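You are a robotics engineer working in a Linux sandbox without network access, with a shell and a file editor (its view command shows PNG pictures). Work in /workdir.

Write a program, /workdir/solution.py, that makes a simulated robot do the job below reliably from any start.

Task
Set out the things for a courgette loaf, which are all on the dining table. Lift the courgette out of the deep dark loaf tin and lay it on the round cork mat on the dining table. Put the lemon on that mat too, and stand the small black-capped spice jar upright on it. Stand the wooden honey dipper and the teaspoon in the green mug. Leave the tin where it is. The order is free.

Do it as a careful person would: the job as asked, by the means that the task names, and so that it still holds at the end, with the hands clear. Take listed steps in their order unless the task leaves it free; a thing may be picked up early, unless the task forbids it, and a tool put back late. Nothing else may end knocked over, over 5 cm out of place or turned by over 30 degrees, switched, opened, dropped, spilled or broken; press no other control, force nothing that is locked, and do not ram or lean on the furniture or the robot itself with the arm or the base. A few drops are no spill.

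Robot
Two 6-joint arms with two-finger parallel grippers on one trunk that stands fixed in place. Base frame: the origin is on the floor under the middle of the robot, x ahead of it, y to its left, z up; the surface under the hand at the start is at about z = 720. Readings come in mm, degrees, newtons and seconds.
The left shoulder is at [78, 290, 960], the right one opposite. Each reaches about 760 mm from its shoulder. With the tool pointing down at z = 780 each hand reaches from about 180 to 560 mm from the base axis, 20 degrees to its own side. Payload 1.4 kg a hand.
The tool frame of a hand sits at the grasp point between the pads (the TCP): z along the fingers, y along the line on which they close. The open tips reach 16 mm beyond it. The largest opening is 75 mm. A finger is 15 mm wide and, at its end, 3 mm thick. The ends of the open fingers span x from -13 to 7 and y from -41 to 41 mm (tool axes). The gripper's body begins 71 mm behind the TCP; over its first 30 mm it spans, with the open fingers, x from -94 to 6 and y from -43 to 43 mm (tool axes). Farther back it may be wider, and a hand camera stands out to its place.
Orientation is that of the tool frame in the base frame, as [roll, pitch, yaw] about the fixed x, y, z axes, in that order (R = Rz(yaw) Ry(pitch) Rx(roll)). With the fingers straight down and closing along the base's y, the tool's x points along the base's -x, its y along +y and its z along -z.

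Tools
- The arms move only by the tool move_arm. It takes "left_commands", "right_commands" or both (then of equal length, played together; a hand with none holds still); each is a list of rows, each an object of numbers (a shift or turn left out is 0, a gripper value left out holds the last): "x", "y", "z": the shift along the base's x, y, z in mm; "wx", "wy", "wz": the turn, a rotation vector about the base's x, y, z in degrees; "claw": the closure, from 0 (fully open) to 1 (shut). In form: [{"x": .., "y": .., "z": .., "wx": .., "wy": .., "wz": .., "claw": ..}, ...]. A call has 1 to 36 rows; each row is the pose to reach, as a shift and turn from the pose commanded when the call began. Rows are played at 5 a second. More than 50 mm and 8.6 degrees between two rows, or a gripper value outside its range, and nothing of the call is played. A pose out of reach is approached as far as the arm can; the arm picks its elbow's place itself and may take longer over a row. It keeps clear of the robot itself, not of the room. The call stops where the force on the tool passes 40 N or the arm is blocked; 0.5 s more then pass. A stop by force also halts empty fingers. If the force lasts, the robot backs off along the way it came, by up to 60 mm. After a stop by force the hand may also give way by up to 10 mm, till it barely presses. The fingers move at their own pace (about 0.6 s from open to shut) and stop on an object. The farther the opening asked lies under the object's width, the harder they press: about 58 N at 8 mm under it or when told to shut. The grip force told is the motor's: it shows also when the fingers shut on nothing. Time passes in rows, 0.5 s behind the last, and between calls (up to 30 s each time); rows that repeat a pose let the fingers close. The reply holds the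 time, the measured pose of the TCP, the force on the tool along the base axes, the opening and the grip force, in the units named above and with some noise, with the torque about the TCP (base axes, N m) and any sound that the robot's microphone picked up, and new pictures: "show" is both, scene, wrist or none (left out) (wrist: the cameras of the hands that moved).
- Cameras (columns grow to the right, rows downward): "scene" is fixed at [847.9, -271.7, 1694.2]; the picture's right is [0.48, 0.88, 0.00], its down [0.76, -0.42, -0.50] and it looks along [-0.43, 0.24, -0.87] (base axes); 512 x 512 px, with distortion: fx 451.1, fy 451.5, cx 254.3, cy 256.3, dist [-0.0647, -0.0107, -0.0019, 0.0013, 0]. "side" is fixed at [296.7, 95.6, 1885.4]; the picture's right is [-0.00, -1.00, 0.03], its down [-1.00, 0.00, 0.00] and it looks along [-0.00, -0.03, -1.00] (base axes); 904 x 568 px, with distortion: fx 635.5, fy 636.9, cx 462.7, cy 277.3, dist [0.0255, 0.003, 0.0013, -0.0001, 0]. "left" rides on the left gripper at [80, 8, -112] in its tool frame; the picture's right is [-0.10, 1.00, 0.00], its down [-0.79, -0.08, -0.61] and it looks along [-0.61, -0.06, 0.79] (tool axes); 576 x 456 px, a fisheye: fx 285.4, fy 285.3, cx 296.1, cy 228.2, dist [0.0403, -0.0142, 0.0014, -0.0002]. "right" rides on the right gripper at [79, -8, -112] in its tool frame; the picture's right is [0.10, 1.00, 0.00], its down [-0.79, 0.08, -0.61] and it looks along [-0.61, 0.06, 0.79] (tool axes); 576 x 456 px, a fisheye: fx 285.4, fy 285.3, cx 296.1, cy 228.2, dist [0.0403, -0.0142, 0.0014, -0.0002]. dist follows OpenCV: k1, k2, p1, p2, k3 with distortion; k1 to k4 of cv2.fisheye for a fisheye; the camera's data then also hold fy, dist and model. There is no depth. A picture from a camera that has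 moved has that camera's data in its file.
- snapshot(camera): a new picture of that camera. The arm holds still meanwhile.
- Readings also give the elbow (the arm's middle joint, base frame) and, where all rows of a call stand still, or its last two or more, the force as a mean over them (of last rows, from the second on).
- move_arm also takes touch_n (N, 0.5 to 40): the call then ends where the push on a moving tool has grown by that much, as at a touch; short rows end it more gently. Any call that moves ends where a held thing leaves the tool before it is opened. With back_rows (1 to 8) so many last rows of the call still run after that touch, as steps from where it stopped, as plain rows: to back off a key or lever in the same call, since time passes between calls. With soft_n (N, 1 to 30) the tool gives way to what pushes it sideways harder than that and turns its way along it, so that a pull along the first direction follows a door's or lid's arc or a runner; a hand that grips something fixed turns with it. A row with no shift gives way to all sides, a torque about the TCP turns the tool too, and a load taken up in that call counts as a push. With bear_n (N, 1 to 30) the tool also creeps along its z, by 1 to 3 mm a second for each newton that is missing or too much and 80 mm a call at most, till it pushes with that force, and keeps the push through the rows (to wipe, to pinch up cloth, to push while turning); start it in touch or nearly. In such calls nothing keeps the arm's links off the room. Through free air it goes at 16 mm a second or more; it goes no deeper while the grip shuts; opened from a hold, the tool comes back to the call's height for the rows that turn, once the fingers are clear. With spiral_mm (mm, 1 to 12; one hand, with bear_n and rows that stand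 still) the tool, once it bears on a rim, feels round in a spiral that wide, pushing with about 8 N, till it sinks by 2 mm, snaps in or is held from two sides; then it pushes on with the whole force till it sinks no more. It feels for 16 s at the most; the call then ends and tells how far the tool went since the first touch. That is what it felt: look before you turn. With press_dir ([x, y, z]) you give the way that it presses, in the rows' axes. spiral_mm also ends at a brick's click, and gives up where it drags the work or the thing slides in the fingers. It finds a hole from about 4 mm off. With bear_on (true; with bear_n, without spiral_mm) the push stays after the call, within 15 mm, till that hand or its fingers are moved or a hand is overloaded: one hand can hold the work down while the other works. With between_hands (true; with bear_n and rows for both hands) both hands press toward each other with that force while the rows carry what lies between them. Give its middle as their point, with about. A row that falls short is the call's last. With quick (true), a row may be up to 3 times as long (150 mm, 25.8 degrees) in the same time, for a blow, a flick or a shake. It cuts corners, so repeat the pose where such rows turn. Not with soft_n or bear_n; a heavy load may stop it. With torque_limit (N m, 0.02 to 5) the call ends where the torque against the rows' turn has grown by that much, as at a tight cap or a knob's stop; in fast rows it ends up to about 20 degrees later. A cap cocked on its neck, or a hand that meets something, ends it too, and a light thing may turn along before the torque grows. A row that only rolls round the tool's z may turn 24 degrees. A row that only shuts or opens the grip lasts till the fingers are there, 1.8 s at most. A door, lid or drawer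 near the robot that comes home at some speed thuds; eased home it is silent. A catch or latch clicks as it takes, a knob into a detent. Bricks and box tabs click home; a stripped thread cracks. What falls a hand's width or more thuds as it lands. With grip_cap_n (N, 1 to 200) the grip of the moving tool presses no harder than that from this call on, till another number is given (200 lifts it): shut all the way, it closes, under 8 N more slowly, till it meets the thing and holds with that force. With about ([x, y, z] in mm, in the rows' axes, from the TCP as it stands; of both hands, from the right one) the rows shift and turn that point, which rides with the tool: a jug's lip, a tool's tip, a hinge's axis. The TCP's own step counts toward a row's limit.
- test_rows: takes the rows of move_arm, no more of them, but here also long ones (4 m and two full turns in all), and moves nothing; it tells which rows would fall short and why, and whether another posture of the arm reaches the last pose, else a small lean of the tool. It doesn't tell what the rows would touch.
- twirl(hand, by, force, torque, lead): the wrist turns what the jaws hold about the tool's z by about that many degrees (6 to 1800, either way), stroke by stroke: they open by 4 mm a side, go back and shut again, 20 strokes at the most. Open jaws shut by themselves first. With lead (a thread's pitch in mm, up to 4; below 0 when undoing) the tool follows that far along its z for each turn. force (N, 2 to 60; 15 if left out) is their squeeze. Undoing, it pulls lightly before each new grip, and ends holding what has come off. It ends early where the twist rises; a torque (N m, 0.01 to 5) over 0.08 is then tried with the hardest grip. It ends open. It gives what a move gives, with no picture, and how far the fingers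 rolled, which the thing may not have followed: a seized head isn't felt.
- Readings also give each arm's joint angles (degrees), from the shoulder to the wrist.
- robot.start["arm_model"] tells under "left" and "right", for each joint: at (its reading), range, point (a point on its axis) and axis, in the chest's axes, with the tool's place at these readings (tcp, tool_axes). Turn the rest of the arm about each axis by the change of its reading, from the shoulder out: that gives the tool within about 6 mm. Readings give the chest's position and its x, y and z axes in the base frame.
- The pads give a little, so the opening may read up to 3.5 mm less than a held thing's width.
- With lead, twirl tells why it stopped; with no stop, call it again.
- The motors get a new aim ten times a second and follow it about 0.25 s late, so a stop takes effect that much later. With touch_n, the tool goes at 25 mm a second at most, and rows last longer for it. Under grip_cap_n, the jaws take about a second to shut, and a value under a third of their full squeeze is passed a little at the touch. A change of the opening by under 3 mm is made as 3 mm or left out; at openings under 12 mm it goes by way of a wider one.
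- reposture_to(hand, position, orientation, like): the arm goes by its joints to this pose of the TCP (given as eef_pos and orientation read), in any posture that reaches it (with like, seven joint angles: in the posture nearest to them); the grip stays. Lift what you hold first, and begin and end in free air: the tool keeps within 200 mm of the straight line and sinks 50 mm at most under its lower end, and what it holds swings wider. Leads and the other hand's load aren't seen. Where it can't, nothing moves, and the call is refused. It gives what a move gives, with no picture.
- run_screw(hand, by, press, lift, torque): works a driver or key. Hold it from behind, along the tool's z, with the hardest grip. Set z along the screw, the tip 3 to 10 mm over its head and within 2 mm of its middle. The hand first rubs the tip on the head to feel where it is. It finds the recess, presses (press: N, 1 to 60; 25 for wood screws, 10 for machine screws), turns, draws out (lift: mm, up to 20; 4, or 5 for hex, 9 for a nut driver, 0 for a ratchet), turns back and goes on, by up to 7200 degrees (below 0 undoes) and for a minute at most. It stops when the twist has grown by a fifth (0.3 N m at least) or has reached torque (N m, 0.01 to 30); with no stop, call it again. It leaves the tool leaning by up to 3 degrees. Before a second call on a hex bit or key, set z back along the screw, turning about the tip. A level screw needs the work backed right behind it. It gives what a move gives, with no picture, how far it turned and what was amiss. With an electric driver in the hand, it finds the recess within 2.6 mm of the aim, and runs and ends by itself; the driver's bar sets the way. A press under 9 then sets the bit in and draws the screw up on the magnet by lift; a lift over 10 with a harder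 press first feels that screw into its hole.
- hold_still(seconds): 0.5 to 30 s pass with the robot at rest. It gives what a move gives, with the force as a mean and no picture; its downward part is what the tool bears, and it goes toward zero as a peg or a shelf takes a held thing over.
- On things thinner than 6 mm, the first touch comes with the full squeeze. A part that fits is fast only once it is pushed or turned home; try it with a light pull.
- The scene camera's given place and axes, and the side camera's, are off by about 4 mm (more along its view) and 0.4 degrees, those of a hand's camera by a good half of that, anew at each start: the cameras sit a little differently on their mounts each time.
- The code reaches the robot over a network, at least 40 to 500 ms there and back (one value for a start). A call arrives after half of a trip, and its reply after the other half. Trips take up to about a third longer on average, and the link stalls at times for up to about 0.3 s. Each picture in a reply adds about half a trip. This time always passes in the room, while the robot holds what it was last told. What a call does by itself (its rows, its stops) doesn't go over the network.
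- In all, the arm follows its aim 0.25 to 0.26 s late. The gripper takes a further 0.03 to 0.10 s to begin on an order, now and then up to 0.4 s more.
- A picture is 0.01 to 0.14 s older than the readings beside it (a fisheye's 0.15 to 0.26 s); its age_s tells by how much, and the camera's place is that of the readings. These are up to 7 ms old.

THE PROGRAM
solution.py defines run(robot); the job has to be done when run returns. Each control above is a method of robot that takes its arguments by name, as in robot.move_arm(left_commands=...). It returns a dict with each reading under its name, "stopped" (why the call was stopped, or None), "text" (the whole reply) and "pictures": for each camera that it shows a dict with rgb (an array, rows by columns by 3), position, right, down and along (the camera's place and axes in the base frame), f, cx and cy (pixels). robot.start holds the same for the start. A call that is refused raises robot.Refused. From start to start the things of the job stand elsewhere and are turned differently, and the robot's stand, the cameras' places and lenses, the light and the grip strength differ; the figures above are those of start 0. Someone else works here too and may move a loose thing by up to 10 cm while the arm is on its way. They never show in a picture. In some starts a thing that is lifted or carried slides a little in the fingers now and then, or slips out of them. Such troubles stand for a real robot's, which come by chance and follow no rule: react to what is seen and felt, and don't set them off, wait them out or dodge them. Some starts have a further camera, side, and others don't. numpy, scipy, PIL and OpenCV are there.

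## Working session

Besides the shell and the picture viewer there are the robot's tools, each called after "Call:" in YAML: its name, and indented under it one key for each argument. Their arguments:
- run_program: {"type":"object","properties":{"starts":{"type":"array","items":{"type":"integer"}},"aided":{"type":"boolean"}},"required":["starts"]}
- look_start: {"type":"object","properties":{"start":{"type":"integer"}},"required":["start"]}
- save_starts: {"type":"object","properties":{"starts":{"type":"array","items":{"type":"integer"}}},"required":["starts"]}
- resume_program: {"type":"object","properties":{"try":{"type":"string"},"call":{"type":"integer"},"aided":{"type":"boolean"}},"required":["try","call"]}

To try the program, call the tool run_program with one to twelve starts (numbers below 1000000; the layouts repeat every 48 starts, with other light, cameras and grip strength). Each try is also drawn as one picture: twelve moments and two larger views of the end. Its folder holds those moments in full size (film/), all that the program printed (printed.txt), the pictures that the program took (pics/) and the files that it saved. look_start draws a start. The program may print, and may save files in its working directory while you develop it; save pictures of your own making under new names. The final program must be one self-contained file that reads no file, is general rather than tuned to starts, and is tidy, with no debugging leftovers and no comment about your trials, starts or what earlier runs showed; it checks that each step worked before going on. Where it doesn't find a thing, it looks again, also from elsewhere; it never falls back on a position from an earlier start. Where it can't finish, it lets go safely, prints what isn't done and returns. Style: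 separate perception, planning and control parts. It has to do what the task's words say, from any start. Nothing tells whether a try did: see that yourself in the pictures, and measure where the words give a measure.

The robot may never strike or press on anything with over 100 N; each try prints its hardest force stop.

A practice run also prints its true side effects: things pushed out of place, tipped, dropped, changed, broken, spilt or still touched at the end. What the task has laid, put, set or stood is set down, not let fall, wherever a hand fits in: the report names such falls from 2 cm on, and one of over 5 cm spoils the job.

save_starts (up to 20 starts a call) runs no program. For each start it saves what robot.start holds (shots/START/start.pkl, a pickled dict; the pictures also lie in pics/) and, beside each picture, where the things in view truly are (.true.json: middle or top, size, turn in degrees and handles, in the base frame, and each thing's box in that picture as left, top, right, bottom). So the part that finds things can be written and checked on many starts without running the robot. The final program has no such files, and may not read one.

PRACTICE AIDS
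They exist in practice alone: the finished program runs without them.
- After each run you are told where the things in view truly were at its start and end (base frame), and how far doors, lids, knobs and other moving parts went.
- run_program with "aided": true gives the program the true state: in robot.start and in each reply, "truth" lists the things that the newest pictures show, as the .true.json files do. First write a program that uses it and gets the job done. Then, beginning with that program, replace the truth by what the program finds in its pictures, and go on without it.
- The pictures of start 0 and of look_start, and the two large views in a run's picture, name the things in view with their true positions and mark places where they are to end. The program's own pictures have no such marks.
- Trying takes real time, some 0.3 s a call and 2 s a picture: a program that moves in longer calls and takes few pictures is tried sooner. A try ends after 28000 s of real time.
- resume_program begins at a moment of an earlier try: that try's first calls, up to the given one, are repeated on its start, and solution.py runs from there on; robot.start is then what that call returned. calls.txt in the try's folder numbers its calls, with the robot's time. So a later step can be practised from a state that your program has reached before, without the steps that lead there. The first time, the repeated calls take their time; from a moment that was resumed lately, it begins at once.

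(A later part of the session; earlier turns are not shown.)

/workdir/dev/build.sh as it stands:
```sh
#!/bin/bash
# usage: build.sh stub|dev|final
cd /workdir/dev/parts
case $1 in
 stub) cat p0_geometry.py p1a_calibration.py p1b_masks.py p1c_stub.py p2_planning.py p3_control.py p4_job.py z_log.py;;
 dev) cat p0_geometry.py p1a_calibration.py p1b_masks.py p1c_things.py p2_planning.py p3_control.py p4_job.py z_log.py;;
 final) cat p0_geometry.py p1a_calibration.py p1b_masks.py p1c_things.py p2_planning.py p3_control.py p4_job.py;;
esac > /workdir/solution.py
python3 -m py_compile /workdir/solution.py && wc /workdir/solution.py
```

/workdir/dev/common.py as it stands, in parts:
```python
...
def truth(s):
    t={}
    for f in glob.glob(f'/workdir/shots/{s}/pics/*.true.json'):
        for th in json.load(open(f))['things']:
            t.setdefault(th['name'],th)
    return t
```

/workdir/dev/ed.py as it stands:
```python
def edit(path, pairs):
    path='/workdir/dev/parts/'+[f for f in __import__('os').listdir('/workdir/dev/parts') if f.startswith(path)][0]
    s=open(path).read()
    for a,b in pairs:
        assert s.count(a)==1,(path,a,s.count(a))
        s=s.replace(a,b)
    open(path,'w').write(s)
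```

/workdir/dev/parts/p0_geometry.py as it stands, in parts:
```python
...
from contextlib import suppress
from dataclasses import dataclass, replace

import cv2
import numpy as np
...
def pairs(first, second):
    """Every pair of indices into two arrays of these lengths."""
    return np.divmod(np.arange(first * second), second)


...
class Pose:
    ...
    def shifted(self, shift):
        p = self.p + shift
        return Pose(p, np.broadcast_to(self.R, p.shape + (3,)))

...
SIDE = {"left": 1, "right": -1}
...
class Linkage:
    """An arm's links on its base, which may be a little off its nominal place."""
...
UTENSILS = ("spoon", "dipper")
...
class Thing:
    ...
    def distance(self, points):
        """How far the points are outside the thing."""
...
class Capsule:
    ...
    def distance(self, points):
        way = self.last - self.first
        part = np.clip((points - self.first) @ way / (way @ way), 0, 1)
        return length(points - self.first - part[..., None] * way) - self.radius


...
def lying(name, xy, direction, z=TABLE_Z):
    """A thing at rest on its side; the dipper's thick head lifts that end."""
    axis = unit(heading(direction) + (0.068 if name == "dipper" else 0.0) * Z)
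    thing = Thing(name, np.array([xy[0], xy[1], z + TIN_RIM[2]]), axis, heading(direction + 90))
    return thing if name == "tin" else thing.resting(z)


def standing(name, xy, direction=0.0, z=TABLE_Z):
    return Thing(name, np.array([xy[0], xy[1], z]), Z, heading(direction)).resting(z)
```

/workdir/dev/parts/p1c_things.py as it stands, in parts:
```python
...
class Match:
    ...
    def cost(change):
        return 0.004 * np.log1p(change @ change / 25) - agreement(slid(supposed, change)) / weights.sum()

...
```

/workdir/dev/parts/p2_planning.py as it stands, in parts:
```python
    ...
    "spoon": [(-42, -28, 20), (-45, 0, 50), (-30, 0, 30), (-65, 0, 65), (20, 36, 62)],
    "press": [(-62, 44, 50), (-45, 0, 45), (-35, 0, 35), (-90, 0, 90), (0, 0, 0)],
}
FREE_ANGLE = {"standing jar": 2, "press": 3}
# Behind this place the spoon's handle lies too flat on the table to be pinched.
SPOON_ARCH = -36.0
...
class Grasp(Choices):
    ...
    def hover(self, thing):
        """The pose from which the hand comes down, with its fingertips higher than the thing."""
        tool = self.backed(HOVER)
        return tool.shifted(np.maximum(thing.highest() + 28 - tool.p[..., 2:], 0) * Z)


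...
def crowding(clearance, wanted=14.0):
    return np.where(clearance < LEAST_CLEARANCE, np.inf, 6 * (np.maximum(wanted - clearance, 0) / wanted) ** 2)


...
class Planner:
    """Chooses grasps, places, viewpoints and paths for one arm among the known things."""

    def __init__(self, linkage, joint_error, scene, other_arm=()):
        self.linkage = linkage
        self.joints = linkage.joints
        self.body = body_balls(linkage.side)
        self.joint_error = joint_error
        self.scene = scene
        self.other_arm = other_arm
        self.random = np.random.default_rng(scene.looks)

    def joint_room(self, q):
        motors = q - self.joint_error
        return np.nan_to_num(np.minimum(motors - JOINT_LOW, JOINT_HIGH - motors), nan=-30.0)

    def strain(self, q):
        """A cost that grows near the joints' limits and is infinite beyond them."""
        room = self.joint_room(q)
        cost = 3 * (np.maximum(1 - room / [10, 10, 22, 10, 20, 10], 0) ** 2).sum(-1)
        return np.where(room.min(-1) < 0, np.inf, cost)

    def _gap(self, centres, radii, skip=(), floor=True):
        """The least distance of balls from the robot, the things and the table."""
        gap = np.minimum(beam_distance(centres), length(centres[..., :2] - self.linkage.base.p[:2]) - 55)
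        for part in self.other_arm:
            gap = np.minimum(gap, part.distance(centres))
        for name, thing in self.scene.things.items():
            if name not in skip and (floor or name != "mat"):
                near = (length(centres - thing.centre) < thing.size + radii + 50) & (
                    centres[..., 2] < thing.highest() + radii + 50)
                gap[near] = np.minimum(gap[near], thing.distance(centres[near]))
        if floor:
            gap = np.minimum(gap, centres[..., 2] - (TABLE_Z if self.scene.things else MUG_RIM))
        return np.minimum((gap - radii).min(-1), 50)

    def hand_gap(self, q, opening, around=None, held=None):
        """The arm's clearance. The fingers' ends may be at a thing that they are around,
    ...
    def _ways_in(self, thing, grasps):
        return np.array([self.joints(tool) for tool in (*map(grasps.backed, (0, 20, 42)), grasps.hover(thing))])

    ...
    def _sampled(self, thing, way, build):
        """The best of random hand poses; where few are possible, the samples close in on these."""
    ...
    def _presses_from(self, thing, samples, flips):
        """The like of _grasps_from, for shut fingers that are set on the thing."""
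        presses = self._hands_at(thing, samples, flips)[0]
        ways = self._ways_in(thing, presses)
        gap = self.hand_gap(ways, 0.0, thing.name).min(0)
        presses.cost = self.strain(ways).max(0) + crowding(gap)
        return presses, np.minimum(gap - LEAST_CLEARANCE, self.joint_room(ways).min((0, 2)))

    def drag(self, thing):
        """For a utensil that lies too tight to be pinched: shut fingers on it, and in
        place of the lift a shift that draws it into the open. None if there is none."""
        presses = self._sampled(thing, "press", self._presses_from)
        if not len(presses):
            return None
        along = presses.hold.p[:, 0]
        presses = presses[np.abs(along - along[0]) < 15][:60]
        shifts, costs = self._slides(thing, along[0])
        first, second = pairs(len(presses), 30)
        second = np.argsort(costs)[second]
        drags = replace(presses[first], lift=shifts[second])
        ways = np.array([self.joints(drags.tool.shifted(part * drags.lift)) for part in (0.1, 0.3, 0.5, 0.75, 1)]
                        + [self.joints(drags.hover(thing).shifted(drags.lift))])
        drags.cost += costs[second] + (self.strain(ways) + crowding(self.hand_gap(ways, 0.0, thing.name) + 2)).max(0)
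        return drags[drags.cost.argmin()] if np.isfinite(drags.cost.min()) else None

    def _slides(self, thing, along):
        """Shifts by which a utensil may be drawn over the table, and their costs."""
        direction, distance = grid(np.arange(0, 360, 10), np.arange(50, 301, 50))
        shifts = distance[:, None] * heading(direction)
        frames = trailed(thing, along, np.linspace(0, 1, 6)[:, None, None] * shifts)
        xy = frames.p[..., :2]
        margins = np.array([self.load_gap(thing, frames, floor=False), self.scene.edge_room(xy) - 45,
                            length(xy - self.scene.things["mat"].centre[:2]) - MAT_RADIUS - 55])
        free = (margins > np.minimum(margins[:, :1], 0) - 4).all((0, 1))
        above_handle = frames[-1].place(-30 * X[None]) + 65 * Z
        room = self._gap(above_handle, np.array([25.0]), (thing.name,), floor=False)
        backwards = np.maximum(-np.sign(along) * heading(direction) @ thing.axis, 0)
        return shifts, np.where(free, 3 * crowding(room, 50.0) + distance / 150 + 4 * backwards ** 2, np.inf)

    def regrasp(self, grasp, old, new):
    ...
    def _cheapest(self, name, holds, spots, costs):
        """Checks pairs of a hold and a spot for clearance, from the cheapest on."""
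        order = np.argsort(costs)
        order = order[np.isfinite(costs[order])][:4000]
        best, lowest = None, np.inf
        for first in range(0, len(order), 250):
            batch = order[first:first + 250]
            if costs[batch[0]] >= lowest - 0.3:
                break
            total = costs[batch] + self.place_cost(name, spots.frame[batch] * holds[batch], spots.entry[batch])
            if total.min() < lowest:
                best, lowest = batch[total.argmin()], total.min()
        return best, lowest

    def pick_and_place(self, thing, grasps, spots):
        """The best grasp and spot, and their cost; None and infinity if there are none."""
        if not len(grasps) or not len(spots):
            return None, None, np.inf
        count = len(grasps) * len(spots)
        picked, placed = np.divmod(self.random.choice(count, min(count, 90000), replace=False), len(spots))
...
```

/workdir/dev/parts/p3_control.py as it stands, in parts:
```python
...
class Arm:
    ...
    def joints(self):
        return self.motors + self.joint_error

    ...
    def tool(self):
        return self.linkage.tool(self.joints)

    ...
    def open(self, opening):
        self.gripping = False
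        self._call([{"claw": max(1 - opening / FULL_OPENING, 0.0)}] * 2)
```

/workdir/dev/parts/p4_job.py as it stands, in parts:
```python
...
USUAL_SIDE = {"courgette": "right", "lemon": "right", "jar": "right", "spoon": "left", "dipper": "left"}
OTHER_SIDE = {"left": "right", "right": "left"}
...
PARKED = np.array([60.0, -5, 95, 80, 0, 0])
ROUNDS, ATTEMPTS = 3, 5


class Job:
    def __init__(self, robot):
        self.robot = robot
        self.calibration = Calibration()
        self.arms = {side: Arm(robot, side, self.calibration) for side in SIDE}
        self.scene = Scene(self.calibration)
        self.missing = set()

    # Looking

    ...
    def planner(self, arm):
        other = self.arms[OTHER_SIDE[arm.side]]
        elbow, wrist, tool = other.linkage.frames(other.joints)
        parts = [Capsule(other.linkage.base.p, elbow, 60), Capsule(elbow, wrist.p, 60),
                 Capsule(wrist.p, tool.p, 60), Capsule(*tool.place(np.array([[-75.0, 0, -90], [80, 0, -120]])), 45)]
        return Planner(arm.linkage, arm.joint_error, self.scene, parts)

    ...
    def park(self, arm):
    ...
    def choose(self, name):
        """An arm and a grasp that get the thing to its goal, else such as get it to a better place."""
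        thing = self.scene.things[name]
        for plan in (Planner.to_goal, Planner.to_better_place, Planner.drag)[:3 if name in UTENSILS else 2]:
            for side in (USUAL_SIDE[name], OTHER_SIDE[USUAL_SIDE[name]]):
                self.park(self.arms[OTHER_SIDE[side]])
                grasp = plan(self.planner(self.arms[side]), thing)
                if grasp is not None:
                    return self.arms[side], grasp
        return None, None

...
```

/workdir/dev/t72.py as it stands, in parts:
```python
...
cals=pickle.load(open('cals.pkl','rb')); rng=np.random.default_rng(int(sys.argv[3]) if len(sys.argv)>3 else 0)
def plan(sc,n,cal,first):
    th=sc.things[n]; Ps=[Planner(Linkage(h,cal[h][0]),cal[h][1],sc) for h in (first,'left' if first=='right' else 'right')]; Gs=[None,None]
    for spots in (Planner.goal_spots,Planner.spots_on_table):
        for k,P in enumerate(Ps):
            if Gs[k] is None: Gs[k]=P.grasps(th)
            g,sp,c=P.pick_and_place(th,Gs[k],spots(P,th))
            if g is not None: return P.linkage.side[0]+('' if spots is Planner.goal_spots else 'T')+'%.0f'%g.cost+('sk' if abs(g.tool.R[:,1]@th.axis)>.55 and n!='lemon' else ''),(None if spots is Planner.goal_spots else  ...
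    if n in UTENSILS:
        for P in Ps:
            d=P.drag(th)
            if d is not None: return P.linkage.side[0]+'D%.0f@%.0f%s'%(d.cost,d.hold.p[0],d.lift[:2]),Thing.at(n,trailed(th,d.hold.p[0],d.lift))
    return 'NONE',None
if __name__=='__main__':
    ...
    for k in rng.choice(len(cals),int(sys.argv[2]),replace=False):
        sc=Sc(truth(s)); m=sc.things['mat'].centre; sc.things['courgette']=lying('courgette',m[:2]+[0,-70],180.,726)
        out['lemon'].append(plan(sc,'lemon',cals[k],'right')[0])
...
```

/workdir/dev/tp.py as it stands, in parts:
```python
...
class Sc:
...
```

```bash
cd /workdir/dev; cat > t73.py <<'E'
from t72 import *
s=6; rng=np.random.default_rng(0)
for k in (4,7,10,14):
    cal=cals[k]
    sc=Sc(truth(s)); m=sc.things['mat'].centre; sc.things['courgette']=lying('courgette',m[:2]+[0,-70],180.,726)
    sc.things['lemon']=lying('lemon',m[:2]+[-70,55],90.,726); sc.things['jar']=standing('jar',m[:2]+[55,65],0.,726); th=sc.things['spoon']
    for h in SIDE:
      P=Planner(Linkage(h,cal[h][0]),cal[h][1],sc)
      for lo,hi in ((-66,0),(0,60)):
        low,high=np.array([lo,-70,-50,-90,0.]),np.array([hi,70,50,90,0.]); S=rng.uniform(low,high,(12000,5)); F=rng.integers(0,2,len(S))
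        for it in (.08,.05,.03,.02,0):
            g,mg=P._presses_from(th,S,F); o=np.argsort(-mg)[:100].repeat(12)
            if it: S,F=np.clip(S[o]+it*(high-low)*rng.normal(size=(1200,5)),low,high),F[o]
        b=mg.argmax(); print(k,h,'%.1f'%mg[b],S[b],F[b],'fingers',g.tool.R[b,:,2]*100,'x',g.tool.R[b,:,0]*100,'room',P.joint_room(P._ways_in(th,g[b:b+1])).min((0,1)))
E
python3 t73.py
```

```text
4 left -2.3 [-66.  31. -38.  17.   0.] 0 fingers [-47. -57. -68.] x [ 40. -82.  41.] room [116.  66.  27.  35.  55.  46.]
4 left -2.5 [  8.  58. -22.  -0.   0.] 0 fingers [-36. -79. -49.] x [ 21. -59.  78.] room [109.  61.  33.  26.  43.  75.]
4 right -2.5 [ -6. -70.  14.  34.   0.] 1 fingers [-30.  89. -33.] x [-34.  22.  91.] room [109.  63.  25.  34.   6.  -2.]
4 right -2.5 [ 44. -66.  19.  44.   0.] 1 fingers [-39.  84. -38.] x [-47.  17.  86.] room [110.  66.  32.  61.   8.  23.]
7 left -2.5 [-65.  59.  -1. -16.   0.] 0 fingers [-41. -76. -51.] x [-21. -46.  86.] room [108.  57.  51.  10.  50. 101.]
7 left -2.5 [ 2. 60. -4. -8.  0.] 0 fingers [-32. -81. -49.] x [-10. -49.  87.] room [110.  61.  35.  23.  40.  90.]
7 right -2.5 [ -1. -70.  12.  34.   0.] 1 fingers [-30.  89. -34.] x [-31.  25.  92.] room [111.  62.  24.  35.   4.   1.]
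7 right -2.5 [ 56. -60.   7.  41.   0.] 1 fingers [-37.  78. -50.] x [-35.  39.  86.] room [101.  67.  28.  53.  15.   3.]
10 left -2.5 [-40.  55.  -7. -10.   0.] 0 fingers [-35. -74. -57.] x [-11. -57.  82.] room [108.  62.  38.  25.  49.  90.]
10 left -2.5 [ 19.  61.   1. -12.   0.] 0 fingers [-34. -80. -49.] x [-20. -45.  87.] room [112.  60.  35.  26.  40.  96.]
10 right -2.5 [-11. -70.  17.  37.   0.] 1 fingers [-32.  89. -33.] x [-40.  19.  90.] room [108.  62.  29.  38.   6.   1.]
10 right -2.5 [ 60. -64.   8.  43.   0.] 1 fingers [-42.  80. -43.] x [-34.  30.  89.] room [106.  66.  33.  65.  12.  11.]
14 left -2.5 [-62.  59.   4. -26.   0.] 0 fingers [-48. -71. -52.] x [-36. -38.  85.] room [112.  56.  53.  11.  51. 111.]
14 left -2.5 [  8.  60.   9. -14.   0.] 0 fingers [-29. -82. -50.] x [-34. -40.  85.] room [109.  61.  34.  27.  39. 107.]
14 right -2.5 [  0. -70.  13.  37.   0.] 1 fingers [-34.  88. -33.] x [-34.  22.  92.] room [110.  64.  29.  45.   6.   4.]
14 right -2.5 [ 12. -67.  14.  42.   0.] 1 fingers [-40.  84. -38.] x [-40.  22.  89.] room [106.  64.  36.  56.   8.  10.]
```

```bash
cd /workdir/dev; sed -i 's/for k in (4,7,10,14)/for k in (4,7,10,14,21,26,28)/; s/g,mg=P._presses_from(th,S,F);/g,mg=P._presses_from(th,S,F); mg=mg-3*np.maximum(g.tool.place(np.array([[-1,0,16.]]))[:,0,2]-724,0)-50*(g.tool.R[:,2,0]>.6);/' t73.py; python3 t73.py
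```

```text
4 left -2.6 [-66.   3. -19.  14.   0.] 1 fingers [-31.  -8. -95.] x [ -8. 100.  -5.] room [120.  92.  15.  47.  62.  47.]
4 left -5.6 [ 40.  26. -28.   5.   0.] 1 fingers [-48. -38. -79.] x [-10.  92. -38.] room [110.  86.  22.  49.  38.  43.]
4 right -5.7 [-53. -11. -23.  -9.   0.] 0 fingers [-30.  31. -90.] x [-41. -90. -17.] room [ 75.  33.   0.  26.  53. 112.]
4 right -5.5 [ 55. -22. -30.  19.   0.] 0 fingers [-51.  30. -80.] x [ -5. -94. -32.] room [80. 59. 52. 39. 40. 85.]
7 left -3.1 [-64.   5. -20.  21.   0.] 1 fingers [-31. -14. -94.] x [-20.  98.  -8.] room [121.  92.  16.  46.  60.  53.]
7 left -6.0 [ 59.  20. -31.   3.   0.] 1 fingers [-53. -28. -80.] x [ -5.  95. -30.] room [102.  81.  31.  42.  40.  52.]
7 right -3.8 [-60. -11. -22.  -6.   0.] 0 fingers [-29.  29. -91.] x [-35. -92. -18.] room [ 75.  31.  -4.  23.  51. 113.]
7 right -4.6 [ 54. -27. -29.  21.   0.] 0 fingers [-50.  37. -78.] x [ -6. -92. -40.] room [81. 63. 63. 48. 36. 82.]
10 left -2.4 [-65. -12. -18.  11.   0.] 0 fingers [-31.  21. -93.] x [ -6. -98. -20.] room [126.  93.  14.  43.  68.  10.]
10 left -4.6 [  5.  12. -26.  15.   0.] 1 fingers [-41. -23. -88.] x [-15.  97. -19.] room [110.  88.  20.  49.  51.  56.]
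10 right -4.8 [-60. -15. -23.  -6.   0.] 0 fingers [-29.  36. -89.] x [-37. -90. -24.] room [ 75.  31.  -3.  29.  52. 113.]
10 right -4.9 [ 59. -19. -31.  18.   0.] 0 fingers [-52.  26. -81.] x [ -5. -96. -28.] room [79. 55. 45. 32. 41. 86.]
14 left -2.0 [-38.  10. -20.  14.   0.] 1 fingers [-33. -18. -93.] x [-11.  98. -16.] room [117.  92.  15.  49.  56.  47.]
14 left -3.9 [  2.  11. -25.  13.   0.] 1 fingers [-40. -21. -89.] x [-11.  98. -18.] room [110.  88.  21.  48.  50.  53.]
14 right -5.4 [-39. -20. -20.  18.   0.] 0 fingers [-36.  30. -88.] x [ -0. -95. -32.] room [74. 40. 13. 27. 50. 94.]
14 right -5.2 [ 59. -18. -31.  19.   0.] 0 fingers [-52.  24. -82.] x [ -3. -96. -27.] room [79. 56. 45. 32. 41. 85.]
21 left -2.8 [-60.  -7. -19.   6.   0.] 0 fingers [-32.  15. -94.] x [-13. -98. -11.] room [128.  93.  14.  44.  71.  18.]
21 left -4.9 [  0.  12. -25.  16.   0.] 1 fingers [-40. -25. -88.] x [-18.  97. -19.] room [112.  89.  19.  49.  51.  56.]
21 right -3.9 [-44. -15. -23.  -3.   0.] 0 fingers [-31.  34. -89.] x [-32. -92. -23.] room [ 75.  38.  10.  31.  52. 114.]
21 right -4.0 [ 59. -28. -28.  24.   0.] 0 fingers [-50.  37. -78.] x [ -2. -91. -42.] room [80. 61. 59. 46. 38. 83.]
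26 left -1.7 [-62.  -8. -18.  11.   0.] 0 fingers [-31.  14. -94.] x [ -4. -99. -14.] room [128.  93.  14.  42.  71.   9.]
26 left -4.8 [  5.  -9. -25.  12.   0.] 0 fingers [-42.  15. -90.] x [ -5. -99. -14.] room [112.  85.  24.  36.  70.  -5.]
26 right -4.4 [-59. -22. -17.  17.   0.] 0 fingers [-31.  34. -89.] x [ -1. -93. -36.] room [74. 39. 10. 30. 50. 95.]
26 right -4.5 [ 53. -24. -28.  21.   0.] 0 fingers [-50.  33. -80.] x [ -3. -93. -36.] room [80. 60. 55. 40. 38. 84.]
28 left -1.5 [-64.  -7. -19.  -3.   0.] 0 fingers [-28.  20. -94.] x [-28. -95. -11.] room [129.  93.  14.  44.  71.  21.]
28 left -4.1 [  5. -10. -25.   8.   0.] 0 fingers [-41.  20. -89.] x [-12. -98. -16.] room [113.  86.  24.  36.  69.  -3.]
28 right -4.1 [-52. -14. -23.  -5.   0.] 0 fingers [-29.  34. -89.] x [-36. -90. -23.] room [ 75.  37.   9.  33.  51. 115.]
28 right -4.5 [ 55. -19. -30.  17.   0.] 0 fingers [-50.  28. -82.] x [ -7. -96. -29.] room [79. 57. 49. 37. 40. 86.]
```

```bash
cd /workdir/dev; cat > e1.py <<'E'
from ed import edit
edit('p2',[
('''    "press": [(-62, 44, 50), (-45, 0, 45), (-35, 0, 35), (-90, 0, 90), (0, 0, 0)],
}
FREE_ANGLE = {"standing jar": 2, "press": 3}
''','''    "press on the head": [(5, 44, 50), (-40, 0, 40), (-35, 0, 35), (-90, 0, 90), (0, 0, 0)],
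    "press on the handle": [(-62, -55, -25), (-40, 0, 40), (-35, 0, 35), (-90, 0, 90), (0, 0, 0)],
}
FREE_ANGLE = {"standing jar": 2, "press on the head": 3, "press on the handle": 3}
'''),
('''        presses = self._sampled(thing, "press", self._presses_from)
        if not len(presses):
            return None
        along = presses.hold.p[:, 0]
        presses = presses[np.abs(along - along[0]) < 15][:60]
        shifts, costs = self._slides(thing, along[0])
        first, second = pairs(len(presses), 30)
        second = np.argsort(costs)[second]
        drags = replace(presses[first], lift=shifts[second])
        ways = np.array([self.joints(drags.tool.shifted(part * drags.lift)) for part in (0.1, 0.3, 0.5, 0.75, 1)]
                        + [self.joints(drags.hover(thing).shifted(drags.lift))])
        drags.cost += costs[second] + (self.strain(ways) + crowding(self.hand_gap(ways, 0.0, thing.name) + 2)).max(0)
        return drags[drags.cost.argmin()] if np.isfinite(drags.cost.min()) else None
''','''        best, lowest = None, np.inf
        for way in ("press on the head", "press on the handle"):
            presses = self._sampled(thing, way, self._presses_from)[:60]
            if len(presses):
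                shifts, costs = self._slides(thing, presses.hold.p[0, 0])
                pressed, slid_by = pairs(len(presses), 30)
                slid_by = np.argsort(costs)[slid_by]
                drags = replace(presses[pressed], lift=shifts[slid_by])
                tools = [drags.tool.shifted(part * drags.lift) for part in (0.1, 0.3, 0.5, 0.75, 1)]
                q = np.array([self.joints(tool) for tool in (*tools, drags.hover(thing).shifted(drags.lift))])
                drags.cost += costs[slid_by] + (self.strain(q) + crowding(self.hand_gap(q, 0.0, thing.name) + 2)).max(0)
                if drags.cost.min() < lowest:
                    best, lowest = drags[drags.cost.argmin()], drags.cost.min()
        return best
'''),
('''    """Chooses grasps, places, viewpoints and paths for one arm among the known things."""

    def __init__(self, linkage, joint_error, scene, other_arm=()):''','''    """Chooses grasps, places, viewpoints and paths for one arm among the known things.
    The leeway lets the hand come that much closer to the tin."""

    def __init__(self, linkage, joint_error, scene, other_arm=(), leeway=0.0):'''),
('''        self.other_arm = other_arm
''','''        self.other_arm = other_arm
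        self.leeway = leeway
'''),
('''thing.distance(centres[near]))''','''thing.distance(centres[near]) + self.leeway * (name == "tin"))'''),
])
edit('p4',[
('''        for plan in (Planner.to_goal, Planner.to_better_place, Planner.drag)[:3 if name in UTENSILS else 2]:
            for side in (USUAL_SIDE[name], OTHER_SIDE[USUAL_SIDE[name]]):
                self.park(self.arms[OTHER_SIDE[side]])
                grasp = plan(self.planner(self.arms[side]), thing)
                if grasp is not None:
                    return self.arms[side], grasp
''','''        plans = [Planner.to_goal, Planner.to_better_place] + [Planner.drag] * (name in UTENSILS)
        sides = USUAL_SIDE[name], OTHER_SIDE[USUAL_SIDE[name]]
        for leeway, plan, side in product((0.0, LEEWAY), plans, sides):
            self.leeway = leeway
            self.park(self.arms[OTHER_SIDE[side]])
            grasp = plan(self.planner(self.arms[side]), thing)
            if grasp is not None:
                self.leeway += LEEWAY / 2
                return self.arms[side], grasp
'''),
('''        self.missing = set()
''','''        self.missing = set()
        self.leeway = 0.0
'''),
('''self.scene, parts)''','''self.scene, parts, self.leeway)'''),
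('''ROUNDS, ATTEMPTS = 3, 5''','''ROUNDS, ATTEMPTS = 3, 5
LEEWAY = 4.0'''),
])
edit('p0',[('''from dataclasses import dataclass, replace
''','''from dataclasses import dataclass, replace
from itertools import product
''')])
s=open('t72.py').read()
s=s.replace("def plan(sc,n,cal,first):","def plan(sc,n,cal,first,lee=0.):").replace("cal[h][1],sc)","cal[h][1],sc,(),lee)").replace("    return 'NONE',None","    if lee: return 'NONE',None\n    w,th=plan(sc,n,cal,first,4.); return '!'+w,th")
open('t72.py','w').write(s)
E
python3 e1.py; (python3 t72.py "[0]" 16 > o1.txt &  python3 t72.py "[6,26]" 16 > o2.txt; wait); cat o1.txt o2.txt
```

```text
0 lemon r17 r18 l18 r16 l19 r17 !r14 r16 r16 r17 r16 r17 r17 r16 r16 r17 | spoon !NONE !NONE lD13@18[  -0. -300.]>l4 lD12@14[  -0. -300.]>l5 !NONE lD15@13[  -0. -300.]>l5 lD12@15[  -0. -300.]>l5 !rD11@18[  -0. -300.]>l6 lD16@16[  -0. -300.]>l6 lD13@18[  -0. -300.]>l5 !rD11@18[  -0. -300.]>l7 !NONE !NONE !NONE rD16@17[  -0. -250.]>r5 lD13@14[  -0. -300.]>l6
6 lemon r1 r1 r1 r1 r1 r1 r1 r1 r1 r1 r1 r1 r1 r1 r1 r1 | spoon r8 !l8 l7 l7 l7 l8 l7 r9 l8 l7 r8 l8 !l9 l7 !l11 l7
26 lemon r10 r11 r10 r9 r11 r9 r9 r10 r11 r13 r14 r10 r9 r10 r9 r13 | spoon l10 l13 r11 r8 l13 lD11@37[  -0. -250.]>l4 r8 lD11@34[  -0. -250.]>l4 l11 lD9@39[  -0. -250.]>l3 l11 lD13@-63[ 0. 50.]>l2 r11 l10 l12 l12
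```

```bash
cd /workdir/dev; cat > t73.py <<'E'
from t72 import *
s=0
for k in range(0,31,3):
    cal=cals[k]
    sc=Sc(truth(s)); m=sc.things['mat'].centre; sc.things['courgette']=lying('courgette',m[:2]+[0,-70],180.,726)
    sc.things['lemon']=lying('lemon',m[:2]+[-70,55],90.,726); sc.things['jar']=standing('jar',m[:2]+[55,65],0.,726); th=sc.things['spoon']
    for h in SIDE:
        P=Planner(Linkage(h,cal[h][0]),cal[h][1],sc); pr=P._sampled(th,'press on the head',P._presses_from)[:60]
        if not len(pr): print(k,h,'none'); continue
        sh,c=P._slides(th,pr.hold.p[0,0]); o=np.argsort(c)[:4]
        q=np.array([P.joints(pr.tool.shifted(p*np.array([0,-250,0.]))) for p in (0,.1,.3,.5,.75,1)])
        print(k,h,len(pr),'%.1f'%pr.cost[0],pr.hold.p[0],pr.tool.R[0,:,2]*100,pr.tool.R[0,:,0]*100,'slides',np.isfinite(c).sum(),sh[o,:2].ravel(),'gaps',P.hand_gap(q,0.,'spoon').max(1),P.joint_room(q).min(-1).max(1))
E
python3 t73.py
```

```text
0 left 60 1.7 [29.  0.  9.] [   1.   -2. -100.] [  0. 100.  -2.] slides 47 [ 295.  -52.  282. -103.  103.  282.  150.    0.] gaps [ 9.  9.  9. 10. 11. 11.] [38. 43. 54. 59. 57. 43.]
0 right 60 1.7 [20.  0.  9.] [   1.    1. -100.] [   0. -100.   -1.] slides 47 [ 295.  -52.  282. -103.  103.  282.  193.  230.] gaps [ 9.  9.  9. 10. 10. 10.] [65. 63. 59. 54. 41. 28.]
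3 left 60 2.9 [20.  0.  9.] [  -3.   -5. -100.] [ -0. 100.  -5.] slides 47 [ 295.  -52.  282. -103.  193.  230.  103.  282.] gaps [6. 6. 6. 6. 5. 5.] [36. 41. 53. 60. 61. 46.]
3 right 33 5.6 [11. -2.  9.] [-17.  23. -96.] [ -4. -97. -23.] slides 47 [ 295.  -52.   86.  235.  282. -103.  193.  230.] gaps [ 3.  3.  4.  6.  8. 10.] [59. 60. 59. 54. 42. 30.]
6 left 60 5.2 [27. -1.  9.] [-12. -17. -98.] [ -2.  99. -17.] slides 47 [ 295.  -52.  282. -103.  103.  282.  193.  230.] gaps [ 4.  3.  2.  0. -2. -3.] [38. 44. 56. 61. 63. 53.]
6 right 60 1.8 [18. -0.  9.] [ -0.  17. -98.] [ -1. -98. -17.] slides 47 [ 295.  -52.  282. -103.  193.  230.  103.  282.] gaps [ 9.  9.  9. 10. 10. 10.] [65. 63. 58. 51. 36. 24.]
9 left 60 2.0 [30.  0.  9.] [   1.  -10. -100.] [  0. 100. -10.] slides 46 [ 295.  -52.  282. -103.  103.  282.  150.    0.] gaps [8. 8. 8. 9. 8. 8.] [37. 42. 55. 59. 62. 49.]
9 right 60 5.3 [24.  1.  9.] [-14.  13. -98.] [ -2. -99. -13.] slides 47 [ 295.  -52.  282. -103.  103.  282.  193.  230.] gaps [ 3.  4.  4.  7.  9. 12.] [61. 61. 60. 50. 36. 25.]
12 left 60 2.2 [21. -0.  9.] [  0. -11. -99.] [  0.  99. -11.] slides 47 [ 295.  -52.  282. -103.  103.  282.  193.  230.] gaps [8. 8. 8. 7. 6. 4.] [37. 43. 55. 60. 60. 46.]
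12 right 60 1.7 [20.  0.  9.] [  3.  15. -99.] [ -6. -99. -15.] slides 47 [ 295.  -52.  282. -103.  103.  282.  193.  230.] gaps [ 9.  9.  9. 10. 11. 11.] [67. 64. 60. 54. 39. 26.]
15 left 60 5.2 [25. -1.  9.] [-14. -18. -97.] [ -2.  98. -17.] slides 47 [ 295.  -52.  282. -103.  103.  282.  193.  230.] gaps [ 4.  3.  2.  0. -2. -3.] [38. 44. 56. 61. 62. 49.]
15 right 60 1.7 [19.  0.  9.] [   0.    5. -100.] [  -2. -100.   -5.] slides 47 [ 295.  -52.  282. -103.  193.  230.  103.  282.] gaps [ 9.  9.  9. 11. 11. 11.] [66. 63. 58. 54. 39. 26.]
18 left 60 2.8 [23. -0.  9.] [  1. -10. -99.] [ -5.  99. -10.] slides 45 [ 295.  -52.  282. -103.  103.  282.  193.  230.] gaps [6. 6. 6. 6. 5. 5.] [38. 44. 55. 60. 61. 45.]
18 right 49 5.7 [11. -2.  9.] [-18.  18. -97.] [ -3. -98. -17.] slides 47 [ 295.  -52.   86.  235.  282. -103.  193.  230.] gaps [ 3.  3.  4.  6.  8. 10.] [58. 59. 59. 55. 41. 29.]
21 left 60 3.8 [23.  0.  9.] [ -0. -12. -99.] [ -7.  99. -12.] slides 45 [ 295.  -52.  282. -103.  103.  282.  193.  230.] gaps [6. 5. 5. 3. 2. 1.] [32. 37. 49. 60. 63. 51.]
21 right 60 2.4 [31. -0.  9.] [   1.    4. -100.] [   0. -100.   -4.] slides 46 [ 295.  -52.  282. -103.  103.  282.  150.    0.] gaps [ 7.  7.  7.  9. 11. 12.] [67. 65. 60. 54. 39. 26.]
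24 left 60 3.4 [17.  1.  9.] [ -5. -15. -99.] [-11.  98. -14.] slides 48 [ 295.  -52.  282. -103.  193.  230.  103.  282.] gaps [6. 6. 5. 4. 3. 2.] [29. 35. 47. 60. 64. 48.]
24 right 60 1.7 [20.  0.  9.] [   1.    1. -100.] [   0. -100.   -1.] slides 47 [ 295.  -52.  282. -103.  103.  282.  193.  230.] gaps [ 9.  9.  9. 10. 10. 10.] [66. 63. 59. 55. 42. 29.]
27 left 60 2.0 [29. -0.  9.] [  -0.   -9. -100.] [ -0. 100.  -9.] slides 47 [ 295.  -52.  282. -103.  103.  282.  150.    0.] gaps [ 8.  8.  8.  9. 10. 10.] [36. 41. 54. 59. 57. 43.]
27 right 60 2.4 [21.  0.  9.] [   0.    7. -100.] [   0. -100.   -7.] slides 45 [ 295.  -52.  282. -103.  103.  282.  193.  230.] gaps [7. 7. 7. 8. 8. 8.] [66. 64. 59. 54. 41. 28.]
30 left 60 2.9 [21.  0.  9.] [ -0. -10. -99.] [ -4.  99. -10.] slides 45 [ 295.  -52.  282. -103.  103.  282.  193.  230.] gaps [7. 7. 6. 6. 6. 6.] [36. 42. 54. 59. 61. 49.]
30 right 60 3.7 [20. -0.  9.] [ -2.  26. -96.] [ -8. -96. -26.] slides 47 [ 295.  -52.  282. -103.  193.  230.  103.  282.] gaps [ 5.  5.  5.  8. 10. 12.] [67. 65. 60. 54. 39. 27.]
```

```bash
cd /workdir/dev; cat > e1.py <<'E'
from ed import edit
edit('p2',[
('''            presses = self._sampled(thing, way, self._presses_from)[:60]
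            if len(presses):
                shifts, costs = self._slides(thing, presses.hold.p[0, 0])
                pressed, slid_by = pairs(len(presses), 30)
                slid_by = np.argsort(costs)[slid_by]
                drags = replace(presses[pressed], lift=shifts[slid_by])
                tools = [drags.tool.shifted(part * drags.lift) for part in (0.1, 0.3, 0.5, 0.75, 1)]
                q = np.array([self.joints(tool) for tool in (*tools, drags.hover(thing).shifted(drags.lift))])
                drags.cost += costs[slid_by] + (self.strain(q) + crowding(self.hand_gap(q, 0.0, thing.name) + 2)).max(0)
                if drags.cost.min() < lowest:
                    best, lowest = drags[drags.cost.argmin()], drags.cost.min()
        return best
''','''            presses = self._sampled(thing, way, self._presses_from)[:60:3]
            for shift, cost in zip(*self._slides(thing, presses.hold.p[0, 0])) if len(presses) else ():
                tools = [presses.tool.shifted(part * shift) for part in (0.1, 0.2, 0.4, 0.6, 0.8, 1)]
                q = np.array([self.joints(tool) for tool in (*tools, presses.hover(thing).shifted(shift))])
                costs = cost + presses.cost + (self.strain(q) + crowding(self.hand_gap(q, 0.0, thing.name) + 2)).max(0)
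                if costs.min() < lowest:
                    best, lowest = replace(presses[costs.argmin()], lift=shift), costs.min()
        return best
'''),
('''np.linspace(0, 1, 6)[:, None, None] * shifts''','''np.linspace(0, 1, 16)[:, None, None] * shifts'''),
('''        return shifts, np.where(free, 3 * crowding(room, 50.0) + distance / 150 + 4 * backwards ** 2, np.inf)
''','''        return shifts[free], (3 * crowding(room, 50.0) + distance / 150 + 4 * backwards ** 2)[free]
'''),
])
E
python3 e1.py; (time python3 t72.py "[0]" 16 > o1.txt &  python3 t72.py "[26]" 16 > o2.txt; wait); cat o1.txt o2.txt; ./build.sh dev
```

```text
0 lemon r17 r18 l18 r16 l19 r17 !r14 r16 r16 r17 r16 r17 r17 r16 r16 r17 | spoon rD2@22[  -0. -250.]>r4 lD4@11[  -0. -200.]>lT4>l2 lD2@18[  -0. -300.]>l4 lD2@21[  -0. -300.]>l4 lD3@25[  -0. -300.]>l5 lD3@26[  -0. -300.]>l4 lD2@23[  -0. -300.]>l3 lD4@18[  -0. -300.]>l6 lD3@15[  -0. -300.]>l5 lD2@18[  -0. -300.]>l5 lD5@11[  -0. -300.]>l7 lD3@13[  -0. -300.]>l6 lD4@14[  -0. -300.]>l7 lD2@29[  -0. -300.]>l4 lD5@13[  -0. -300.]>l7 lD2@31[  -0. -300.]>l5
26 lemon r9 r10 r13 r9 r11 r10 r14 r9 r14 r11 r10 r9 r10 r9 r11 r11 | spoon r8 lD3@-63[ 0. 50.]>l2 l12 l12 l12 lD2@37[  -0. -250.]>l2 l11 r11 lD2@45[  -0. -250.]>l2 l13 r11 lD2@38[  -0. -250.]>l3 lD2@-63[ 0. 50.]>l2 l11 lD2@-63[ 0. 50.]>l2 l13
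  2451  14053 122562 /workdir/solution.py
real	2m36.801s
user	2m56.140s
sys	0m3.306s
```

Call:
run_program:
  starts: [0,48,26,25,54]
  aided: true

```text
start 0: the program ran to its end; ended at 936 s after 414 calls; force stops 0; side effects: none; picture: runs/016_start0/film.png
truly, at the start (base frame, mm): courgette middle [320.0, 110.0, 747.0], turned -90.0 degrees; round place mat middle [460.0, -230.0, 723.0], turned -90.0 degrees; lemon middle [192.0, 9.0, 748.0], turned 132.0 degrees; jar of cinnamon middle [483.0, -5.0, 762.0], turned -145.0 degrees; honey dipper middle [389.0, 338.0, 732.0], turned -171.0 degrees; stoneware mug middle [491.0, 182.0, 764.0], turned -64.0 degrees; teaspoon middle [200.0, 100.0, 727.0], turned 0.0 degrees; loaf tin middle [320.0, 110.0, 755.0], turned -90.0 degrees; orange middle [650.0, 50.0, 755.0], turned -90.0 degrees
truly, at the end (base frame, mm): courgette middle [460.0, -301.0, 749.0], turned 180.0 degrees; round place mat middle [460.0, -230.0, 723.0], turned -90.0 degrees; lemon middle [416.0, -159.0, 754.0], turned 82.0 degrees; jar of cinnamon middle [487.0, -114.0, 768.0], turned 174.0 degrees; honey dipper middle [485.0, 185.0, 784.0], turned 70.0 degrees; stoneware mug middle [491.0, 182.0, 764.0], turned -64.0 degrees; teaspoon middle [470.0, 177.0, 790.0], turned 91.0 degrees
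c130 v50 SETBACK it isn't where it was
c137 v53 SETBACK it isn't where it was
c144 v56 SETBACK it isn't where it was
c151 v59 SETBACK it isn't where it was
c158 v62 SETBACK it isn't where it was
c244 v102 SETBACK it isn't where it was
c341 v138 SETBACK a move was stopped: stopped in row 1 (left hand): the held thing left the tool; the commanded pose is now the measured one
c341 v138 SETBACK it slipped from the fingers
calls 414 views 168 cpu 188

start 48: the program ran to its end; ended at 620 s after 303 calls; force stops 0; side effects: none; picture: runs/016_start48/film.png
truly, at the start (base frame, mm): courgette middle [320.0, 110.0, 747.0], turned -90.0 degrees; round place mat middle [460.0, -230.0, 723.0], turned -90.0 degrees; lemon middle [192.0, 9.0, 748.0], turned 132.0 degrees; jar of cinnamon middle [483.0, -5.0, 762.0], turned -145.0 degrees; honey dipper middle [389.0, 338.0, 732.0], turned -171.0 degrees; stoneware mug middle [491.0, 182.0, 764.0], turned -64.0 degrees; teaspoon middle [200.0, 100.0, 727.0], turned 0.0 degrees; loaf tin middle [320.0, 110.0, 755.0], turned -90.0 degrees
truly, at the end (base frame, mm): courgette middle [454.0, -300.0, 749.0], turned 179.0 degrees; round place mat middle [460.0, -230.0, 723.0], turned -90.0 degrees; lemon middle [383.0, -165.0, 754.0], turned 12.0 degrees; jar of cinnamon middle [506.0, -159.0, 768.0], turned 129.0 degrees; honey dipper middle [490.0, 187.0, 788.0], turned 131.0 degrees; stoneware mug middle [491.0, 182.0, 764.0], turned -64.0 degrees; teaspoon middle [200.0, 100.0, 727.0], turned 0.0 degrees
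c101 v42 SETBACK something holds the hand back
c135 v54 SETBACK it isn't where it was
Not done: spoon
calls 303 views 132 cpu 121

start 26: the program ran to its end; ended at 422 s after 211 calls; force stops 0; side effects: none; picture: runs/016_start26/film.png
truly, at the start (base frame, mm): courgette middle [320.0, 160.0, 747.0], turned -90.0 degrees; round place mat middle [460.0, -180.0, 723.0], turned -90.0 degrees; lemon middle [201.0, 33.0, 748.0], turned -98.0 degrees; jar of cinnamon middle [507.0, 78.0, 762.0], turned -11.0 degrees; honey dipper middle [287.0, 361.0, 732.0], turned -16.0 degrees; stoneware mug middle [465.0, 289.0, 764.0], turned -96.0 degrees; teaspoon middle [220.0, 203.0, 727.0], turned -85.0 degrees; loaf tin middle [320.0, 160.0, 755.0], turned -90.0 degrees; orange middle [650.0, 100.0, 755.0], turned -90.0 degrees
truly, at the end (base frame, mm): courgette middle [460.0, -251.0, 749.0], turned 179.0 degrees; round place mat middle [460.0, -180.0, 723.0], turned -90.0 degrees; lemon middle [385.0, -131.0, 754.0], turned -85.0 degrees; jar of cinnamon middle [519.0, -58.0, 768.0], turned -27.0 degrees; honey dipper middle [483.0, 330.0, 807.0], turned -84.0 degrees; stoneware mug middle [465.0, 289.0, 764.0], turned -96.0 degrees; teaspoon middle [463.0, 321.0, 783.0], turned -69.0 degrees
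c52 v18 SETBACK a move was stopped: stopped in row 14 (right hand): the held thing left the tool; the commanded pose is now the measured one
c52 v18 SETBACK it slipped from the fingers
c92 v32 SETBACK a move was stopped: stopped in row 8 (right hand): the held thing left the tool; the commanded pose is now the measured one
c92 v32 SETBACK it slipped from the fingers
c112 v39 SETBACK a move was stopped: stopped in row 9 (right hand): the held thing left the tool; the commanded pose is now the measured one
c144 v49 SETBACK a move was stopped: stopped in row 6 (right hand): the held thing left the tool; the commanded pose is now the measured one
c144 v49 SETBACK it slipped from the fingers
calls 211 views 79 cpu 77

start 25: the program ran to its end; ended at 314 s after 159 calls; force stops 0; side effects: none; picture: runs/016_start25/film.png
truly, at the start (base frame, mm): courgette middle [370.0, 110.0, 747.0], turned -90.0 degrees; round place mat middle [510.0, -230.0, 723.0], turned -90.0 degrees; lemon middle [255.0, -133.0, 748.0], turned -117.0 degrees; jar of cinnamon middle [529.0, 36.0, 762.0], turned -123.0 degrees; honey dipper middle [558.0, 318.0, 732.0], turned 167.0 degrees; stoneware mug middle [639.0, 191.0, 764.0], turned 137.0 degrees; teaspoon middle [202.0, 50.0, 727.0], turned -91.0 degrees; loaf tin middle [370.0, 110.0, 755.0], turned -90.0 degrees
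truly, at the end (base frame, mm): courgette middle [506.0, -300.0, 749.0], turned -180.0 degrees; round place mat middle [510.0, -230.0, 723.0], turned -90.0 degrees; lemon middle [441.0, -177.0, 754.0], turned -136.0 degrees; jar of cinnamon middle [559.0, -157.0, 768.0], turned -130.0 degrees; honey dipper middle [670.0, 170.0, 790.0], turned -176.0 degrees; stoneware mug middle [639.0, 191.0, 764.0], turned 137.0 degrees; teaspoon middle [667.0, 185.0, 784.0], turned 163.0 degrees
calls 159 views 57 cpu 47

start 54: the program ran to its end; ended at 297 s after 152 calls; force stops 0; side effects: none; picture: runs/016_start54/film.png
truly, at the start (base frame, mm): courgette middle [320.0, 160.0, 747.0], turned -90.0 degrees; round place mat middle [460.0, -180.0, 723.0], turned -90.0 degrees; lemon middle [207.0, -127.0, 748.0], turned 0.0 degrees; jar of cinnamon middle [528.0, 46.0, 762.0], turned 107.0 degrees; honey dipper middle [400.0, 341.0, 732.0], turned 170.0 degrees; stoneware mug middle [541.0, 193.0, 764.0], turned -86.0 degrees; teaspoon middle [178.0, 180.0, 727.0], turned -101.0 degrees; loaf tin middle [320.0, 160.0, 755.0], turned -90.0 degrees; orange middle [650.0, 100.0, 755.0], turned -90.0 degrees
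truly, at the end (base frame, mm): courgette middle [460.0, -250.0, 749.0], turned -180.0 degrees; round place mat middle [460.0, -180.0, 723.0], turned -90.0 degrees; lemon middle [387.0, -127.0, 754.0], turned -30.0 degrees; jar of cinnamon middle [508.0, -108.0, 768.0], turned 116.0 degrees; honey dipper middle [548.0, 206.0, 793.0], turned -146.0 degrees; stoneware mug middle [541.0, 193.0, 764.0], turned -87.0 degrees; teaspoon middle [552.0, 213.0, 783.0], turned 156.0 degrees
calls 152 views 57 cpu 57
```

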